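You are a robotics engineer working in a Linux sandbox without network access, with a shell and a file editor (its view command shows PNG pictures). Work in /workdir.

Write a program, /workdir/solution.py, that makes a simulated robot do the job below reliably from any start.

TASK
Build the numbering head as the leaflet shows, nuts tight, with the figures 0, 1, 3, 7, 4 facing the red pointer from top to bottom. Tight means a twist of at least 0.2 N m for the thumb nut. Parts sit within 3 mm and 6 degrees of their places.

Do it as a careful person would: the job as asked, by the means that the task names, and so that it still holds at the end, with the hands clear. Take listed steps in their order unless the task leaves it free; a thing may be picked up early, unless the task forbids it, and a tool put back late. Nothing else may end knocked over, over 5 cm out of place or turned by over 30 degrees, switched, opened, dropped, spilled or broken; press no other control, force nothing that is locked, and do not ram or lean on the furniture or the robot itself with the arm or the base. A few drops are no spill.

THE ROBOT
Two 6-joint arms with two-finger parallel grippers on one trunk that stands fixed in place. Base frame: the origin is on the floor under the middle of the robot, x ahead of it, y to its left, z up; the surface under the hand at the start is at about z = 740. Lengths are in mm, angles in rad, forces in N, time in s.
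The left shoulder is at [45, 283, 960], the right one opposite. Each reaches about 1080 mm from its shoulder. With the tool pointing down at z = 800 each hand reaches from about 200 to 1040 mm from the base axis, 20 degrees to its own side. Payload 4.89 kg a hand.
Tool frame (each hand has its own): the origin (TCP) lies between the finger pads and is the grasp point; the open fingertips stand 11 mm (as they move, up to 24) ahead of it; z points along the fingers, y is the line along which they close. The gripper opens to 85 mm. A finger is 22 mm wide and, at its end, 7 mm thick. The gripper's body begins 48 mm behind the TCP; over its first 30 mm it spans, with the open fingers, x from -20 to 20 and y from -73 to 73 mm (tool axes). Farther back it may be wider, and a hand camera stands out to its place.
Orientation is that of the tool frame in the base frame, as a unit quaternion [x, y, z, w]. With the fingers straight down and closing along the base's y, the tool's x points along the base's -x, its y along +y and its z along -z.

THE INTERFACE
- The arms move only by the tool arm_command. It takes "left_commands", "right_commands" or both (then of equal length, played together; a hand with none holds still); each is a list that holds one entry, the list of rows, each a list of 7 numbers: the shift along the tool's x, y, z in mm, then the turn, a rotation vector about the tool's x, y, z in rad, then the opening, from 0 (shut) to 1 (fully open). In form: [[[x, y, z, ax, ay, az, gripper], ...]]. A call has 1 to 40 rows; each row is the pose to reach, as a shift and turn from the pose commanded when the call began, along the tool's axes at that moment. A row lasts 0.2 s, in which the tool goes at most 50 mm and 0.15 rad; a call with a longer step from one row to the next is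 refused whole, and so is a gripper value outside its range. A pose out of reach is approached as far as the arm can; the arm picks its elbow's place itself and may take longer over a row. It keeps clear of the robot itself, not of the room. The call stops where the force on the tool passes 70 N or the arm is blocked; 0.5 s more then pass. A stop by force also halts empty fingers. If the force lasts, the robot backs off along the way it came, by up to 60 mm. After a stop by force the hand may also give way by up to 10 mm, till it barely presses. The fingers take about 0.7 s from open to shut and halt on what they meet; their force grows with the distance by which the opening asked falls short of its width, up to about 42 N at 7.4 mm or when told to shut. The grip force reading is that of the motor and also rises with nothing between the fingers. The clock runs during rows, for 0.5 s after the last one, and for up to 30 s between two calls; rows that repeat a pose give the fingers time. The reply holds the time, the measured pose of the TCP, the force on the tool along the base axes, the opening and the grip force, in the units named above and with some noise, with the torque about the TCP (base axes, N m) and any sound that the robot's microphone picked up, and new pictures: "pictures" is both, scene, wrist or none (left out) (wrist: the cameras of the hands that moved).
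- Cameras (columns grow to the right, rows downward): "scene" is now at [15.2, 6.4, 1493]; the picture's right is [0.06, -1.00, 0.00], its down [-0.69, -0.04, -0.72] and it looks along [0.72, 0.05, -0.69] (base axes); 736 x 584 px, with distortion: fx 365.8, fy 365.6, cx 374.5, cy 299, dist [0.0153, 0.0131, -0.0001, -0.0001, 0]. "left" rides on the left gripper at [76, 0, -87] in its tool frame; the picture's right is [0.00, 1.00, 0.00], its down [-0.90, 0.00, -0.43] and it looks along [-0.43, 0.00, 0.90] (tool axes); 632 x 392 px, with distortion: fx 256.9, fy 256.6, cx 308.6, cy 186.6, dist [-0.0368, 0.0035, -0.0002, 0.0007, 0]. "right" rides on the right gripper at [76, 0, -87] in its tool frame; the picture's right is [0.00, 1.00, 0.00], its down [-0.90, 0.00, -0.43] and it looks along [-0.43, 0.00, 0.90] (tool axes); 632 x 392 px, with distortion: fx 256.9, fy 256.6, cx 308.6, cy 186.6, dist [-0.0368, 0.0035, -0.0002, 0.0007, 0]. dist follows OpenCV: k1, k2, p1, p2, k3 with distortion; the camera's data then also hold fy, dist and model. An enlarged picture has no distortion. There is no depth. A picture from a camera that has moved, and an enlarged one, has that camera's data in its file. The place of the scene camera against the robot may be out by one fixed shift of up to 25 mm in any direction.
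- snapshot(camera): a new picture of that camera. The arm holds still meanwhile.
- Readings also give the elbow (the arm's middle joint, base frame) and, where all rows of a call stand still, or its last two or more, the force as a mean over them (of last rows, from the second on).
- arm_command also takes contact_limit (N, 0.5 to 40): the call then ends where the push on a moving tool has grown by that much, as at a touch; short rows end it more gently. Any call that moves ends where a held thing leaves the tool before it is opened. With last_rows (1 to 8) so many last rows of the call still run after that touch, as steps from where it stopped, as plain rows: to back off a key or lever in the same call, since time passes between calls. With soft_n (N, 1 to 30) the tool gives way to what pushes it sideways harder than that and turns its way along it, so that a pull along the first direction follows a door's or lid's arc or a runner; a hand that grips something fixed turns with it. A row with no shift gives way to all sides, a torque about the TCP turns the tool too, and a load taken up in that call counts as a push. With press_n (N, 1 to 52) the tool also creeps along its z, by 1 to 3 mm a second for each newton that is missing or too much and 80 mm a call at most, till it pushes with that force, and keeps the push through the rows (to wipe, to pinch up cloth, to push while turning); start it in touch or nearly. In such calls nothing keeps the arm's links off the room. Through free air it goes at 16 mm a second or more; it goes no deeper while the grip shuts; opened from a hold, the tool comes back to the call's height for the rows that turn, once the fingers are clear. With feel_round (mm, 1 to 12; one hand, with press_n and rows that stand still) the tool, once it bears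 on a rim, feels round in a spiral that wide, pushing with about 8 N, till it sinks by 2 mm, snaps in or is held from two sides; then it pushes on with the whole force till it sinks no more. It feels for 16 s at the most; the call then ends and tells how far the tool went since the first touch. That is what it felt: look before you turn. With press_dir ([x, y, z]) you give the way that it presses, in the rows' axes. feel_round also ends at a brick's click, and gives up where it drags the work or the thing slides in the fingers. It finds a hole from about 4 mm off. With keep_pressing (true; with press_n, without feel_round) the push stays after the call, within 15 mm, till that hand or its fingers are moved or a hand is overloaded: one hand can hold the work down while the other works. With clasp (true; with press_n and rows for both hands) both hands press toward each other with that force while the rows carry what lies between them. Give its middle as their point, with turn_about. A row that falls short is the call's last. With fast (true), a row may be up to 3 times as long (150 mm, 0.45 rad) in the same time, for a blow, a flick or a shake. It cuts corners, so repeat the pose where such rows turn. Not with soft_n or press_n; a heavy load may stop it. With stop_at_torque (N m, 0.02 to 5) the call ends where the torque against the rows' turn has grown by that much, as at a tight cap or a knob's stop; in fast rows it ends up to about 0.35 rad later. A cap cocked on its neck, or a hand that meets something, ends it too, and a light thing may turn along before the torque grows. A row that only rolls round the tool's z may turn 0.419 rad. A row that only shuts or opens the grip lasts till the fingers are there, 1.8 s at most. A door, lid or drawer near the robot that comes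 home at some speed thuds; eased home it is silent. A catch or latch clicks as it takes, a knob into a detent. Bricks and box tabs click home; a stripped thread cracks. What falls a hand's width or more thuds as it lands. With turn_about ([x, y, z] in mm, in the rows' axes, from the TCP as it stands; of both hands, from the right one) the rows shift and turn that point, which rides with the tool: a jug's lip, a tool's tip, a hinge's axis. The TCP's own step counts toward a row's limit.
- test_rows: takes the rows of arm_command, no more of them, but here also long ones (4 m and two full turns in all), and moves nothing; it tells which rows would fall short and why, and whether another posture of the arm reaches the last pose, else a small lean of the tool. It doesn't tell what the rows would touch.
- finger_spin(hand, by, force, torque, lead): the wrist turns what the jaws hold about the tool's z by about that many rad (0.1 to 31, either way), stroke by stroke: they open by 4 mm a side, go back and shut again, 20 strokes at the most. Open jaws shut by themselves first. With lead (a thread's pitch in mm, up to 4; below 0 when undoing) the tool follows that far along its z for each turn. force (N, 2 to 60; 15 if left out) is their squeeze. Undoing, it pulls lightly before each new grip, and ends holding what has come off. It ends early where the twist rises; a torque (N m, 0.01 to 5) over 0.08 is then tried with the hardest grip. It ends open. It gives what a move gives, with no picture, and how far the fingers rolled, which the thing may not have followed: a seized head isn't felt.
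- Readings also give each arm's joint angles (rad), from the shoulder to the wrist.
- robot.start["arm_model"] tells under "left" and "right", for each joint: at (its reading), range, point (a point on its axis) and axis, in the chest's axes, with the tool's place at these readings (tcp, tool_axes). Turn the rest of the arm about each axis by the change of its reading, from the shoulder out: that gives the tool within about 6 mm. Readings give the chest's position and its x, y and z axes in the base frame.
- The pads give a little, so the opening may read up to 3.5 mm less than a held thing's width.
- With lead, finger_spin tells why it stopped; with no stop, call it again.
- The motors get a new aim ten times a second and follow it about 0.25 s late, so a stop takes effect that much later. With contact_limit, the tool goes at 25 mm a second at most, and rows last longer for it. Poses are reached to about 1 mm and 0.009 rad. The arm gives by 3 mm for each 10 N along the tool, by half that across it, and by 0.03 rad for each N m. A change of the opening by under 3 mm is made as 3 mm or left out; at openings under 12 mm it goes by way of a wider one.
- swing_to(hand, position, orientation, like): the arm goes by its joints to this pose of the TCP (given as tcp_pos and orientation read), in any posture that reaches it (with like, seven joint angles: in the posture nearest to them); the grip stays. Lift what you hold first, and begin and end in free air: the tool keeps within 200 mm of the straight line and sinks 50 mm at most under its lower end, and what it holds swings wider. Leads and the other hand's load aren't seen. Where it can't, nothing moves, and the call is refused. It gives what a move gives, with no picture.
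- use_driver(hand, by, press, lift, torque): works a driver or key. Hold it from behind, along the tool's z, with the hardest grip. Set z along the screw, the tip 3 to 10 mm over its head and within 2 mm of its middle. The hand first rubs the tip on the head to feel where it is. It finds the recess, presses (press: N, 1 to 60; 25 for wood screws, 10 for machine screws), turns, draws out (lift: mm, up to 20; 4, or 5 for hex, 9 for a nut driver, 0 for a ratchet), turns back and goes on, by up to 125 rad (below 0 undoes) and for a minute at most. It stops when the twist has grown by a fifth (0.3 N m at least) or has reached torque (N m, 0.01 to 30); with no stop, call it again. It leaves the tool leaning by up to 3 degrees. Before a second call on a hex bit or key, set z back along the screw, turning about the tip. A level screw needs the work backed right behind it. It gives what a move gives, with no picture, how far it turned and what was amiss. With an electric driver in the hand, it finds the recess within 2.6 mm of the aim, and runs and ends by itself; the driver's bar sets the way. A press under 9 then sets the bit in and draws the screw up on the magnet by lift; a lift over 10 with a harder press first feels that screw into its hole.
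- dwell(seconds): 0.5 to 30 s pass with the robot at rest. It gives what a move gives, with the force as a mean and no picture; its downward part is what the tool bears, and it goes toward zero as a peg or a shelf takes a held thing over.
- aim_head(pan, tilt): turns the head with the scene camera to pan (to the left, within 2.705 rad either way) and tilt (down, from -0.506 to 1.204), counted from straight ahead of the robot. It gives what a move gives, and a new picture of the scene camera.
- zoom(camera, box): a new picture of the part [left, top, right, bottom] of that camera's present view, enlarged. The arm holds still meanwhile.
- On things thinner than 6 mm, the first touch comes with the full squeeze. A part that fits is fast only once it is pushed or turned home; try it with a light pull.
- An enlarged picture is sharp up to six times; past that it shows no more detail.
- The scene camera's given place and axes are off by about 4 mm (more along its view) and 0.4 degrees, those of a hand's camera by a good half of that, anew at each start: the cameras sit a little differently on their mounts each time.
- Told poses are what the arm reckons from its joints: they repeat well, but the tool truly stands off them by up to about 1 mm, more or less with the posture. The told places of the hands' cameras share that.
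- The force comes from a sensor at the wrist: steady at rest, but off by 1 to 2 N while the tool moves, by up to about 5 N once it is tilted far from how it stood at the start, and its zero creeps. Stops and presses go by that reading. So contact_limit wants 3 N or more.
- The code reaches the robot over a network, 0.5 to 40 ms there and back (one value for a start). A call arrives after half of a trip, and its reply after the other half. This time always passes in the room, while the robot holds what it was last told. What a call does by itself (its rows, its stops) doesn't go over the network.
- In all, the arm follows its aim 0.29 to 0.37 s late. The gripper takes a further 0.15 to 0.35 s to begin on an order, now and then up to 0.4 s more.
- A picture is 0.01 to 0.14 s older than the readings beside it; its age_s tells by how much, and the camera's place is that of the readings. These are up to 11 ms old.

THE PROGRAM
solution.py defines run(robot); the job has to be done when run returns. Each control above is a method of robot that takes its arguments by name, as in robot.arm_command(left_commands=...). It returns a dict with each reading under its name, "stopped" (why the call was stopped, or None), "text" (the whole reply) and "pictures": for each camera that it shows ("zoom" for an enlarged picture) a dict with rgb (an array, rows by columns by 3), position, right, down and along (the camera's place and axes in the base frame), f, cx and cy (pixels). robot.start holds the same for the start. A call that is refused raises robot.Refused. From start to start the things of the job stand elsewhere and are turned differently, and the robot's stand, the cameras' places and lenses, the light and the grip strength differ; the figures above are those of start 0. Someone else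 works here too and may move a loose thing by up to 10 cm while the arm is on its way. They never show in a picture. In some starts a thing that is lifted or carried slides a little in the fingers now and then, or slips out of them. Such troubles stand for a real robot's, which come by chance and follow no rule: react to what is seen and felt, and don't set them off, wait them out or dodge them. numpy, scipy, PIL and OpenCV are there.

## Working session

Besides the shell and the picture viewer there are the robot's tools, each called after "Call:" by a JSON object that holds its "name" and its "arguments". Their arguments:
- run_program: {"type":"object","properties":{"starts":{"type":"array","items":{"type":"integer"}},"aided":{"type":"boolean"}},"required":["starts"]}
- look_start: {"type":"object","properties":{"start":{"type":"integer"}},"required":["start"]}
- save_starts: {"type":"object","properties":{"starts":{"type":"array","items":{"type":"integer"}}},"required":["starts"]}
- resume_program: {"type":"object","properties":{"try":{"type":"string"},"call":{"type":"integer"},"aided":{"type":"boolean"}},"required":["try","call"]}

Start 0 reads:
t: 0.0
left_tcp_pos: [579.6, 228.9, 1009.0]
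left_orientation: [0.0, 1.0, 0.0, -0.001]
left_ft_force: [0.0, 0.0, 0.0]
left_wrist_torque: [0.0, 0.0, 0.0]
left_opening: 85.1
left_gripper_force: 0.0
left_joint angles: [0.108, 0.159, 0.0, 1.745, 1.904, 1.571, 0.108]
left_elbow: [126.0, 406.0, 1380.0]
right_tcp_pos: [641.3, -272.7, 1074.9]
right_orientation: [0.0, 1.0, 0.0, 0.0]
right_ft_force: [0.0, 0.0, 0.0]
right_wrist_torque: [0.0, 0.0, 0.0]
right_opening: 85.1
right_gripper_force: 0.1
right_joint angles: [0.023, 0.23, 0.0, 1.487, 1.716, 1.571, 0.023]
right_elbow: [157.1, -411.0, 1374.0]
chest position: [0.1, -0.0, 960.1]
chest axes: [[1.0, 0.0, 0.0], [0.0, 1.0, 0.0], [0.0, 0.0, 1.0]]
head pan, tilt: [0.063, 0.761]
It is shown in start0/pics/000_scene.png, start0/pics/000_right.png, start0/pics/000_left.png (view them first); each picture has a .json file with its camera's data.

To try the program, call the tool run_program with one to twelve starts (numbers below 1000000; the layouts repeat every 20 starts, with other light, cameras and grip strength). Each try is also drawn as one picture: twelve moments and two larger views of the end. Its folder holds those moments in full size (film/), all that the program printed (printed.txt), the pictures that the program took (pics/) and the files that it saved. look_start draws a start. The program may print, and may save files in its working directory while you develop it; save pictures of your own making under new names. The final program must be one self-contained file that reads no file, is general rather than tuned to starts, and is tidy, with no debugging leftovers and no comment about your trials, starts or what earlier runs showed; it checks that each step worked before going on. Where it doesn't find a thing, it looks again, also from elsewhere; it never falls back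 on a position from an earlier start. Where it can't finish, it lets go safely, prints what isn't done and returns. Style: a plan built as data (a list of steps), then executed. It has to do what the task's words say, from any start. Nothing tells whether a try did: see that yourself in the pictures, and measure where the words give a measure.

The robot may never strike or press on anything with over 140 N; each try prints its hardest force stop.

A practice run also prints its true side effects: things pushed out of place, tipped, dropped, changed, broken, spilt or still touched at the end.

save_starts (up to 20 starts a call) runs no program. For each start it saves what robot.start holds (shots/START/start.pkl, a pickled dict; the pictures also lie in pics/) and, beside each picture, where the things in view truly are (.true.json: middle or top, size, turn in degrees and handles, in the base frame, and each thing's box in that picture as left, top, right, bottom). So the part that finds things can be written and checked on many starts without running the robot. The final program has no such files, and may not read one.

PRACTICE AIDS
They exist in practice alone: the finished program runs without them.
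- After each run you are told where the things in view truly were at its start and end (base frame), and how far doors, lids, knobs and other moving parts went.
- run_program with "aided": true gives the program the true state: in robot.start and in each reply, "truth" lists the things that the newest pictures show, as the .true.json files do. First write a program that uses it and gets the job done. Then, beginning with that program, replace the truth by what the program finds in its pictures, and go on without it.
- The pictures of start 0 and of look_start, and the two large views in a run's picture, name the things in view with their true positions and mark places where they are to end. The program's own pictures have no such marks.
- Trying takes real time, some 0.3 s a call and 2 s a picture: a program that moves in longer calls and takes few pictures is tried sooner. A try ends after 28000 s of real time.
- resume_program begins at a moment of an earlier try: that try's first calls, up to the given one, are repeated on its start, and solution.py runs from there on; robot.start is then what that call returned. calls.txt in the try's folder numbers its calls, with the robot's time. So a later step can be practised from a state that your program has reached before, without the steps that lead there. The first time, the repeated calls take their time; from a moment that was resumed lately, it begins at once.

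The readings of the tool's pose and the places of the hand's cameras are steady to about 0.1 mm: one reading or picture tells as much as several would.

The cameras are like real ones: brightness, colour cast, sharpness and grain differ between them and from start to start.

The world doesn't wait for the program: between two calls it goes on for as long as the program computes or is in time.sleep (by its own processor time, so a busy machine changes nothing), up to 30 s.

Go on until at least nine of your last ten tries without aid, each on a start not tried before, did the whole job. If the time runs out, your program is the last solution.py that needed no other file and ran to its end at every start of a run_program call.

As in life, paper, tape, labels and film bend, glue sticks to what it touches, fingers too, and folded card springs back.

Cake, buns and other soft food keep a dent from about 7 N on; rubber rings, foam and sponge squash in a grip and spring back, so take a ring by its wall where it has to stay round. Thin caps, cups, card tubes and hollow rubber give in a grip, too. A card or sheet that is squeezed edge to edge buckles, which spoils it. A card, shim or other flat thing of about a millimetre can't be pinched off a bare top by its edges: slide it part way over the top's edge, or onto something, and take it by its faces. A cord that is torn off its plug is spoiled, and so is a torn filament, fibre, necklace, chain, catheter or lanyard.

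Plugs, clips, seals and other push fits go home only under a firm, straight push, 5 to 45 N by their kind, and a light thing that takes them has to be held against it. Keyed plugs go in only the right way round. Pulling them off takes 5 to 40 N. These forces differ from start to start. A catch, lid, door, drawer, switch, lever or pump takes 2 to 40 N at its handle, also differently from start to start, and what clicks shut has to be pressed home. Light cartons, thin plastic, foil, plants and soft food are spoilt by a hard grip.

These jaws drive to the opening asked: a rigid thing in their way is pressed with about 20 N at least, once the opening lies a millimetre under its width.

```bash
cd /workdir; ls -laR . | head -50; cat start0/pics/*.json; nproc; free -g; python3 -c "import cv2, scipy, numpy; print(cv2.__version__, scipy.__version__, numpy.__version__)"
```

```text
.:
total 16
drwxr-xr-x  4 agent agent 4096 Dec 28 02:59 .
drwxr-xr-x 22 root  root  4096 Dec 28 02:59 ..
drwxr-xr-x  2 agent agent 4096 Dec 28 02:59 pics
drwxr-xr-x  3 agent agent 4096 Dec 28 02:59 start0

./pics:
total 8
drwxr-xr-x 2 agent agent 4096 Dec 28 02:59 .
drwxr-xr-x 4 agent agent 4096 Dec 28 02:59 ..

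./start0:
total 12
drwxr-xr-x 3 agent agent 4096 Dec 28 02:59 .
drwxr-xr-x 4 agent agent 4096 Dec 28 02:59 ..
drwxr-xr-x 2 agent agent 4096 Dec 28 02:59 pics

./start0/pics:
total 1124
drwxr-xr-x 2 agent agent   4096 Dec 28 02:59 .
drwxr-xr-x 3 agent agent   4096 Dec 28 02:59 ..
-rw-r--r-- 1 agent agent    272 Jan  1  1970 000_left.json
-rw-r--r-- 1 agent agent 279450 Jan  1  1970 000_left.png
-rw-r--r-- 1 agent agent    274 Jan  1  1970 000_right.json
-rw-r--r-- 1 agent agent 289250 Jan  1  1970 000_right.png
-rw-r--r-- 1 agent agent    271 Jan  1  1970 000_scene.json
-rw-r--r-- 1 agent agent 557015 Jan  1  1970 000_scene.png
{"position": [503.8, 229.1, 1095.7], "right": [-0.0002, 1.0, -0.0002], "down": [0.903, 0.0003, 0.4297], "along": [0.4297, -0.0001, -0.903], "f": 256.9, "cx": 308.6, "cy": 186.6, "fy": 256.6, "dist": [-0.0368, 0.0035, -0.0002, 0.0007, 0], "model": "radial", "age_s": 0.045}{"position": [565.1, -272.6, 1161.7], "right": [0.0011, 1.0, -0.001], "down": [0.9024, -0.0006, 0.4309], "along": [0.4309, -0.0013, -0.9024], "f": 256.9, "cx": 308.6, "cy": 186.6, "fy": 256.6, "dist": [-0.0368, 0.0035, -0.0002, 0.0007, 0], "model": "radial", "age_s": 0.021}{"position": [15.2, 6.4, 1493.0], "right": [0.0626, -0.998, 0.0], "down": [-0.6884, -0.0432, -0.7241], "along": [0.7227, 0.0453, -0.6897], "f": 365.8, "cx": 374.5, "cy": 299.0, "fy": 365.6, "dist": [0.0153, 0.0131, -0.0001, -0.0001, 0], "model": "radial", "age_s": 0.047}2
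               total        used        free      shared  buff/cache   available
Mem:               3           0           3           0           0           3
Swap:              0           0           0
4.12.0 1.16.1 2.3.5
```

View /workdir/start0/pics/000_scene.png

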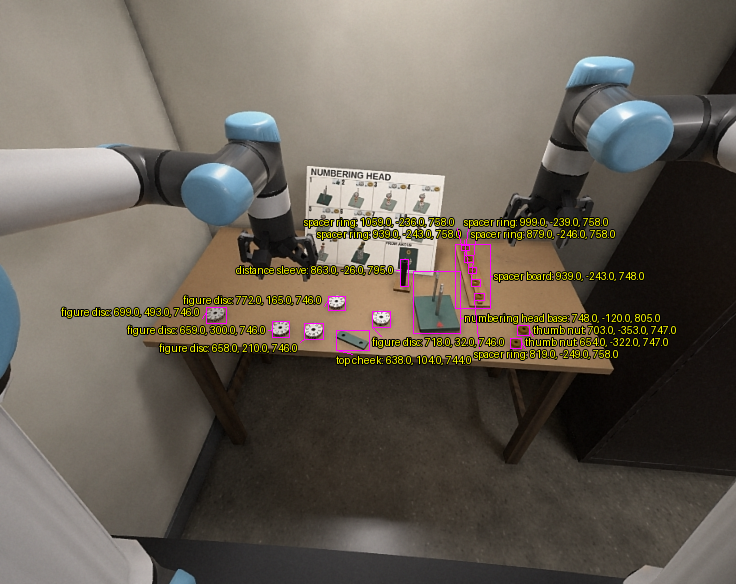

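View /workdir/start0/pics/000_right.png

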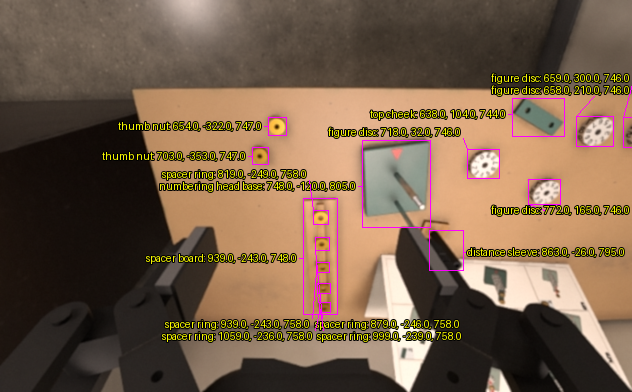

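View /workdir/start0/pics/000_left.png

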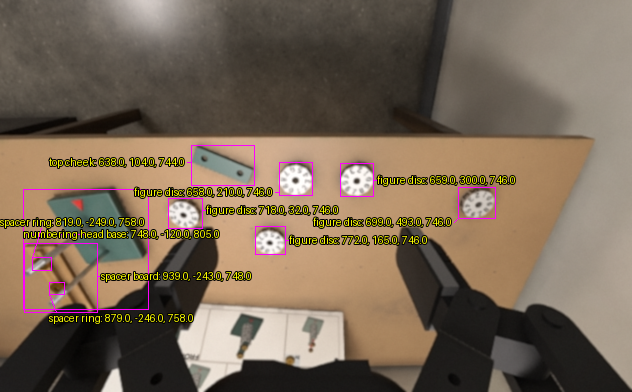

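Call:
{"name": "save_starts", "arguments": {"starts": [0,1,2,3,4,5,6,7,8,9,10,11,12,13,14,15,16,17,18,19]}}

```text
shots/0: start.pkl, pics/000_scene.true.json, pics/000_right.true.json, pics/000_left.true.json
shots/1: start.pkl, pics/000_scene.true.json, pics/000_right.true.json, pics/000_left.true.json
shots/2: start.pkl, pics/000_scene.true.json, pics/000_right.true.json, pics/000_left.true.json
shots/3: start.pkl, pics/000_scene.true.json, pics/000_right.true.json, pics/000_left.true.json
shots/4: start.pkl, pics/000_scene.true.json, pics/000_right.true.json, pics/000_left.true.json
shots/5: start.pkl, pics/000_scene.true.json, pics/000_right.true.json, pics/000_left.true.json
shots/6: start.pkl, pics/000_scene.true.json, pics/000_right.true.json, pics/000_left.true.json
shots/7: start.pkl, pics/000_scene.true.json, pics/000_right.true.json, pics/000_left.true.json
shots/8: start.pkl, pics/000_scene.true.json, pics/000_right.true.json, pics/000_left.true.json
shots/9: start.pkl, pics/000_scene.true.json, pics/000_right.true.json, pics/000_left.true.json
shots/10: start.pkl, pics/000_scene.true.json, pics/000_right.true.json, pics/000_left.true.json
shots/11: start.pkl, pics/000_scene.true.json, pics/000_right.true.json, pics/000_left.true.json
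shots/12: start.pkl, pics/000_scene.true.json, pics/000_right.true.json, pics/000_left.true.json
shots/13: start.pkl, pics/000_scene.true.json, pics/000_right.true.json, pics/000_left.true.json
shots/14: start.pkl, pics/000_scene.true.json, pics/000_right.true.json, pics/000_left.true.json
shots/15: start.pkl, pics/000_scene.true.json, pics/000_right.true.json, pics/000_left.true.json
shots/16: start.pkl, pics/000_scene.true.json, pics/000_right.true.json, pics/000_left.true.json
shots/17: start.pkl, pics/000_scene.true.json, pics/000_right.true.json, pics/000_left.true.json
shots/18: start.pkl, pics/000_scene.true.json, pics/000_right.true.json, pics/000_left.true.json
shots/19: start.pkl, pics/000_scene.true.json, pics/000_right.true.json, pics/000_left.true.json
```

```bash
cd /workdir; cat > solution.py <<'EOF'
import numpy as np
from PIL import Image
def run(robot):
    print({k:v for k,v in robot.start.items() if k not in('pictures',)})
    for i,box in enumerate([[290,155,460,285],[300,160,380,225],[370,165,450,230],[300,205,380,280],[370,210,450,280],[400,260,480,340],[380,245,430,305],[445,235,505,315],[320,290,400,360]]):
        r=robot.zoom(camera='scene',box=box)
        print(r['text'])
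        p=r['pictures']['zoom']
        print({k:v for k,v in p.items() if k!='rgb'}, p['rgb'].shape)
EOF
```

```text
(no output)
```

Call:
{"name": "run_program", "arguments": {"starts": [0], "aided": true}}

```text
start 0: the program ran to its end; ended at 0 s after 9 calls; force stops 0; side effects: none; picture: runs/002_start0/film.png
truly, at the start (base frame, mm): numbering head base middle [748.0, -120.0, 805.0], turned -82.0 degrees; spacer ring middle [819.0, -249.0, 758.0], turned -87.0 degrees; figure disc middle [658.0, 210.0, 746.0], turned 67.0 degrees; spacer ring middle [879.0, -246.0, 758.0], turned -87.0 degrees; figure disc middle [772.0, 165.0, 746.0], turned 72.0 degrees; spacer ring middle [939.0, -243.0, 758.0], turned -87.0 degrees; figure disc middle [659.0, 300.0, 746.0], turned -170.0 degrees; spacer ring middle [999.0, -239.0, 758.0], turned -87.0 degrees; figure disc middle [718.0, 32.0, 746.0], turned -57.0 degrees; spacer ring middle [1059.0, -236.0, 758.0], turned -87.0 degrees; figure disc middle [699.0, 493.0, 746.0], turned -139.0 degrees; distance sleeve middle [863.0, -26.0, 795.0], turned -98.0 degrees; top cheek middle [638.0, 104.0, 744.0], turned 155.0 degrees; thumb nut middle [654.0, -322.0, 747.0], turned -171.0 degrees; thumb nut middle [703.0, -353.0, 747.0], turned -111.0 degrees; spacer board middle [939.0, -243.0, 748.0], turned -87.0 degrees
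truly, at the end (base frame, mm): numbering head base middle [748.0, -120.0, 805.0], turned -82.0 degrees; spacer ring middle [819.0, -249.0, 758.0], turned -87.0 degrees; figure disc middle [658.0, 210.0, 746.0], turned 67.0 degrees; spacer ring middle [879.0, -246.0, 758.0], turned -87.0 degrees; figure disc middle [772.0, 165.0, 746.0], turned 72.0 degrees; spacer ring middle [939.0, -243.0, 758.0], turned -87.0 degrees; figure disc middle [659.0, 300.0, 746.0], turned -170.0 degrees; spacer ring middle [999.0, -239.0, 758.0], turned -87.0 degrees; figure disc middle [718.0, 32.0, 746.0], turned -57.0 degrees; spacer ring middle [1059.0, -236.0, 758.0], turned -87.0 degrees; figure disc middle [699.0, 493.0, 746.0], turned -139.0 degrees; distance sleeve middle [863.0, -26.0, 795.0], turned -98.0 degrees; top cheek middle [638.0, 104.0, 744.0], turned 155.0 degrees; thumb nut middle [654.0, -322.0, 747.0], turned -171.0 degrees; thumb nut middle [703.0, -353.0, 747.0], turned -111.0 degrees; spacer board middle [939.0, -243.0, 748.0], turned -87.0 degrees
([-0.6884, -0.0432, -0.7241]), 'along': array([ 0.7227,  0.0453, -0.6897]), 'f': 1584.8, 'cx': 365.7, 'cy': 632.6, 'age_s': 0.03} (582, 736, 3)
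9.00 times; it has an f, cx and cy of its own
{'position': array([  15.2,    6.4, 1493. ]), 'right': array([ 0.0626, -0.998 ,  0.    ]), 'down': array([-0.6884, -0.0432, -0.7241]), 'along': array([ 0.7227,  0.0453, -0.6897]), 'f': 3290.4, 'cx': 677.7, 'cy': 1247.7, 'age_s': 0.047} (582, 736, 3)
8.98 times; it has an f, cx and cy of its own
{'position': array([  15.2,    6.4, 1493. ]), 'right': array([ 0.0626, -0.998 ,  0.    ]), 'down': array([-0.6884, -0.0432, -0.7241]), 'along': array([ 0.7227,  0.0453, -0.6897]), 'f': 3286.3, 'cx': 49.4, 'cy': 1201.8, 'age_s': 0.03} (582, 736, 3)
7.77 times; it has an f, cx and cy of its own
{'position': array([  15.2,    6.4, 1493. ]), 'right': array([ 0.0626, -0.998 ,  0.    ]), 'down': array([-0.6884, -0.0432, -0.7241]), 'along': array([ 0.7227,  0.0453, -0.6897]), 'f': 2842.7, 'cx': 635.8, 'cy': 730.1, 'age_s': 0.023} (582, 736, 3)
8.33 times; it has an f, cx and cy of its own
{'position': array([  15.2,    6.4, 1493. ]), 'right': array([ 0.0626, -0.998 ,  0.    ]), 'down': array([-0.6884, -0.0432, -0.7241]), 'along': array([ 0.7227,  0.0453, -0.6897]), 'f': 3046.6, 'cx': 72.6, 'cy': 740.7, 'age_s': 0.04} (582, 736, 3)
7.28 times; it has an f, cx and cy of its own
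{'position': array([  15.2,    6.4, 1493. ]), 'right': array([ 0.0626, -0.998 ,  0.    ]), 'down': array([-0.6884, -0.0432, -0.7241]), 'along': array([ 0.7227,  0.0453, -0.6897]), 'f': 2661.6, 'cx': -108.2, 'cy': 283.7, 'age_s': 0.023} (582, 736, 3)
9.71 times; it has an f, cx and cy of its own
{'position': array([  15.2,    6.4, 1493. ]), 'right': array([ 0.0626, -0.998 ,  0.    ]), 'down': array([-0.6884, -0.0432, -0.7241]), 'along': array([ 0.7227,  0.0453, -0.6897]), 'f': 3552.4, 'cx': 71.6, 'cy': 524.1, 'age_s': 0.04} (582, 736, 3)
7.28 times; it has an f, cx and cy of its own
{'position': array([  15.2,    6.4, 1493. ]), 'right': array([ 0.0626, -0.998 ,  0.    ]), 'down': array([-0.6884, -0.0432, -0.7241]), 'along': array([ 0.7227,  0.0453, -0.6897]), 'f': 2664.3, 'cx': -362.7, 'cy': 465.6, 'age_s': 0.023} (582, 736, 3)
8.32 times; it has an f, cx and cy of its own
{'position': array([  15.2,    6.4, 1493. ]), 'right': array([ 0.0626, -0.998 ,  0.    ]), 'down': array([-0.6884, -0.0432, -0.7241]), 'along': array([ 0.7227,  0.0453, -0.6897]), 'f': 3043.1, 'cx': 488.4, 'cy': 74.6, 'age_s': 0.04} (582, 736, 3)
```

```bash
cd /workdir; ls -R runs/002_start0; head -c 5000 runs/002_start0/printed.txt; cat shots/0/pics/000_scene.true.json
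```

```text
runs/002_start0:
calls.txt
film
film.png
pics
printed.txt
solution.py

runs/002_start0/film:
00_0s.png
01_0s.png
02_0s.png
03_0s.png
04_0s.png
05_0s.png
06_0s.png
07_0s.png
08_0s.png
09_0s.png
10_0s.png
11_0s.png

runs/002_start0/pics:
000_left.json
000_left.png
000_right.json
000_right.png
000_scene.json
000_scene.png
001_zoom.json
001_zoom.png
002_zoom.json
002_zoom.png
003_zoom.json
003_zoom.png
004_zoom.json
004_zoom.png
005_zoom.json
005_zoom.png
006_zoom.json
006_zoom.png
007_zoom.json
007_zoom.png
008_zoom.json
008_zoom.png
009_zoom.json
009_zoom.png
{'stopped': None, 'text': 't: 0.0\nleft_tcp_pos: [579.6, 228.9, 1009.0]\nleft_orientation: [0.0, 1.0, 0.0, -0.001]\nleft_ft_force: [0.0, 0.0, 0.0]\nleft_wrist_torque: [0.0, 0.0, 0.0]\nleft_opening: 85.1\nleft_gripper_force: 0.0\nleft_joint angles: [0.108, 0.159, 0.0, 1.745, 1.904, 1.571, 0.108]\nleft_elbow: [126.0, 406.0, 1380.0]\nright_tcp_pos: [641.3, -272.7, 1074.9]\nright_orientation: [0.0, 1.0, 0.0, 0.0]\nright_ft_force: [0.0, 0.0, 0.0]\nright_wrist_torque: [0.0, 0.0, 0.0]\nright_opening: 85.1\nright_gripper_force: 0.1\nright_joint angles: [0.023, 0.23, 0.0, 1.487, 1.716, 1.571, 0.023]\nright_elbow: [157.1, -411.0, 1374.0]\nchest position: [0.1, -0.0, 960.1]\nchest axes: [[1.0, 0.0, 0.0], [0.0, 1.0, 0.0], [0.0, 0.0, 1.0]]\nhead pan, tilt: [0.063, 0.761]', 't': 0.0, 'left_tcp_pos': [579.6, 228.9, 1009.0], 'left_orientation': [0.0, 1.0, 0.0, -0.001], 'left_ft_force': [0.0, 0.0, 0.0], 'left_wrist_torque': [0.0, 0.0, 0.0], 'left_opening': 85.1, 'left_gripper_force': 0.0, 'left_joint angles': [0.108, 0.159, 0.0, 1.745, 1.904, 1.571, 0.108], 'left_elbow': [126.0, 406.0, 1380.0], 'right_tcp_pos': [641.3, -272.7, 1074.9], 'right_orientation': [0.0, 1.0, 0.0, 0.0], 'right_ft_force': [0.0, 0.0, 0.0], 'right_wrist_torque':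 [0.0, 0.0, 0.0], 'right_opening': 85.1, 'right_gripper_force': 0.1, 'right_joint angles': [0.023, 0.23, 0.0, 1.487, 1.716, 1.571, 0.023], 'right_elbow': [157.1, -411.0, 1374.0], 'chest position': [0.1, -0.0, 960.1], 'chest axes': [[1.0, 0.0, 0.0], [0.0, 1.0, 0.0], [0.0, 0.0, 1.0]], 'head pan, tilt': [0.063, 0.761], 'truth': [{'name': 'numbering head base', 'centre': [748.0, -120.0, 805.0], 'size': [110.0, 130.0, 129.0], 'yaw': -82.0, 'tilt': 0, 'foot_top_z': [740.0, 869.0]}, {'name': 'spacer ring', 'centre': [819.0, -249.0, 758.0], 'size': [26.0, 26.0, 5.0], 'yaw': -87.0, 'tilt': 0, 'foot_top_z': [756.0, 761.0]}, {'name': 'figure disc', 'centre': [658.0, 210.0, 746.0], 'size': [49.0, 47.0, 13.0], 'yaw': 67.0, 'tilt': 0, 'foot_top_z': [740.0, 753.0]}, {'name': 'spacer ring', 'centre': [879.0, -246.0, 758.0], 'size': [26.0, 26.0, 5.0], 'yaw': -87.0, 'tilt': 0, 'foot_top_z': [756.0, 761.0]}, {'name': 'figure disc', 'centre': [772.0, 165.0, 746.0], 'size': [49.0, 47.0, 13.0], 'yaw': 72.0, 'tilt': 0, 'foot_top_z': [740.0, 753.0]}, {'name': 'spacer ring', 'centre': [939.0, -243.0, 758.0], 'size': [26.0, 26.0, 5.0], 'yaw': -87.0, 'tilt': 0, 'foot_top_z': [756.0, 761.0]}, {'name': 'figure disc', 'centre': [659.0, 300.0, 746.0], 'size': [49.0, 47.0, 13.0], 'yaw': -170.0, 'tilt': 0, 'foot_top_z': [740.0, 753.0]}, {'name': 'spacer ring', 'centre': [999.0, -239.0, 758.0], 'size': [26.0, 26.0, 5.0], 'yaw': -87.0, 'tilt': 0, 'foot_top_z': [756.0, 761.0]}, {'name': 'figure disc', 'centre': [718.0, 32.0, 746.0], 'size': [49.0, 47.0, 13.0], 'yaw': -57.0, 'tilt': 0, 'foot_top_z': [740.0, 753.0]}, {'name': 'spacer ring', 'centre': [1059.0, -236.0, 758.0], 'size': [26.0, 26.0, 5.0], 'yaw': -87.0, 'tilt': 0, 'foot_top_z': [756.0, 761.0]}, {'name': 'figure disc', 'centre': [699.0, 493.0, 746.0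], 'size': [49.0, 47.0, 13.0], 'yaw': -139.0, 'tilt': 0, 'foot_top_z': [740.0, 753.0]}, {'name': 'distance sleeve', 'centre': [863.0, -26.0, 795.0], 'size': [18.0, 18.0, 90.0], 'yaw': -98.0, 'tilt': 0, 'foot_top_z': [750.0, 840.0]}, {'name': 'top cheek', 'centre': [638.0, 104.0, 744.0], 'size': [26.0, 86.0, 8.0], 'yaw': 155.0, 'tilt': 0, 'foot_top_z': [740.0, 748.0]}, {'name': 'thumb nut', 'centre': [654.0, -322.0, 747.0], 'size': [26.0, 26.0, 14.0], 'yaw': -171.0, 'tilt': 0, 'foot_top_z': [740.0, 754.0]}, {'name': 'thumb nut', 'centre': [703.0, -353.0, 747.0], 'size': [26.0, 26.0, 14.0], 'yaw': -111.0, 'tilt': 0, 'foot_top_z': [740.0, 754.0]}, {'name': 'spacer board', 'centre': [939.0, -243.0, 748.0], 'size': [60.0, 300.0, 16.0], 'yaw': -87.0, 'tilt': 0, 'foot_top_z': [740.0, 756.0]}], 'arm_model': {'left': {'at': [0.10821, 0.15848, 0.0, 1.74603, 1.90346, 1.57115, 0.10891], 'range': [[-2.96706, 2.96706], [-1.65806, 1.95477], [0.0, 0.0], [0.03491, 2.86234], [-1.15192, 4.76475], [-2.96706, 2.96706], [-3.05433, 3.05433]], 'point': [[60.0, 420.0, 0.0], [45.1, 282.8, 0.0], [45.1, 282.8, 0.0], [125.9, 405.8, 419.7], [494.2, 365.8, 291.3], [480.5, 239.6, 291.3], [579.8, 228.8, 191.2]], 'axis': [[0.0, 0.0, -1.0], [0.1079, 0.9942, 0.0], [0.0, 0.0, 0.0], [0.1079, 0.9942, 0.0], [-0.1079, -0.9942, 0.0], [0.9942, -0.1079, -0.0011], [0.001, -0.0004, 1.0]], 'slides': [False, False, False, False, False, False, False], 'tcp': [579.6, 228.9, 49.1], 'tool_axes': [[-1.0, -0.0008, 0.001], [-0.0008, 1.0, 0.0004], [-0.001, 0.0004, -1.0]]}, 'right': {'at': [0.02304, 0.22986, 0.0, 1.48615, 1.71618, 1.57097, 0.02356], 'range': [[-2.96706, 2.96706], [-1.65806, 1.95477], [0.0, 0.0], [0.03491, 2.86234], [-1.15192, 4.76475], [-2.96706, 2.96706], [-3.05433, 3.05433]], 'point': [[60.0, -420.0, 0.0], [56.8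, -282.0, 0.0], [56.8, -282.0, 0.0], [156.6, -410.8, 413.8], [544.4, -401.9, 357.1], [541.5, -274.9, 357.1], [641.5, -272.6, 257.1]], 'axis': [[0.0, 0.0, 1.{"time_s": 0.0, "things": [{"name": "numbering head base", "centre": [748.0, -120.0, 805.0], "size": [110.0, 130.0, 129.0], "yaw": -82.0, "tilt": 0, "foot_top_z": [740.0, 869.0], "box": [413, 271, 460, 333]}, {"name": "spacer ring", "centre": [819.0, -249.0, 758.0], "size": [26.0, 26.0, 5.0], "yaw": -87.0, "tilt": 0, "foot_top_z": [756.0, 761.0], "box": [474, 293, 484, 300]}, {"name": "figure disc", "centre": [658.0, 210.0, 746.0], "size": [49.0, 47.0, 13.0], "yaw": 67.0, "tilt": 0, "foot_top_z": [740.0, 753.0], "box": [304, 323, 323, 339]}, {"name": "spacer ring", "centre": [879.0, -246.0, 758.0], "size": [26.0, 26.0, 5.0], "yaw": -87.0, "tilt": 0, "foot_top_z": [756.0, 761.0], "box": [471, 279, 480, 286]}, {"name": "figure disc", "centre": [772.0, 165.0, 746.0], "size": [49.0, 47.0, 13.0], "yaw": 72.0, "tilt": 0, "foot_top_z": [740.0, 753.0], "box": [328, 296, 345, 310]}, {"name": "spacer ring", "centre": [939.0, -243.0, 758.0], "size": [26.0, 26.0, 5.0], "yaw": -87.0, "tilt": 0, "foot_top_z": [756.0, 761.0], "box": [468, 267, 476, 273]}, {"name": "figure disc", "centre": [659.0, 300.0, 746.0], "size": [49.0, 47.0, 13.0], "yaw": -170.0, "tilt": 0, "foot_top_z": [740.0, 753.0], "box": [272, 321, 289, 337]}, {"name": "spacer ring", "centre": [999.0, -239.0, 758.0], "size": [26.0, 26.0, 5.0], "yaw": -87.0, "tilt": 0, "foot_top_z": [756.0, 761.0], "box": [464, 255, 473, 262]}, {"name": "figure disc", "centre": [718.0, 32.0, 746.0], "size": [49.0, 47.0, 13.0], "yaw": -57.0, "tilt": 0, "foot_top_z": [740.0, 753.0], "box": [372, 311, 390, 327]}, {"name": "spacer ring", "centre": [1059.0, -236.0, 758.0], "size": [26.0, 26.0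, 5.0], "yaw": -87.0, "tilt": 0, "foot_top_z": [756.0, 761.0], "box": [461, 245, 469, 250]}, {"name": "figure disc", "centre": [699.0, 493.0, 746.0], "size": [49.0, 47.0, 13.0], "yaw": -139.0, "tilt": 0, "foot_top_z": [740.0, 753.0], "box": [206, 307, 226, 323]}, {"name": "distance sleeve", "centre": [863.0, -26.0, 795.0], "size": [18.0, 18.0, 90.0], "yaw": -98.0, "tilt": 0, "foot_top_z": [750.0, 840.0], "box": [400, 259, 408, 286]}, {"name": "top cheek", "centre": [638.0, 104.0, 744.0], "size": [26.0, 86.0, 8.0], "yaw": 155.0, "tilt": 0, "foot_top_z": [740.0, 748.0], "box": [336, 330, 369, 350]}, {"name": "thumb nut", "centre": [654.0, -322.0, 747.0], "size": [26.0, 26.0, 14.0], "yaw": -171.0, "tilt": 0, "foot_top_z": [740.0, 754.0], "box": [510, 338, 521, 348]}, {"name": "thumb nut", "centre": [703.0, -353.0, 747.0], "size": [26.0, 26.0, 14.0], "yaw": -111.0, "tilt": 0, "foot_top_z": [740.0, 754.0], "box": [517, 325, 529, 335]}, {"name": "spacer board", "centre": [939.0, -243.0, 748.0], "size": [60.0, 300.0, 16.0], "yaw": -87.0, "tilt": 0, "foot_top_z": [740.0, 756.0], "box": [455, 244, 490, 308]}]}
```

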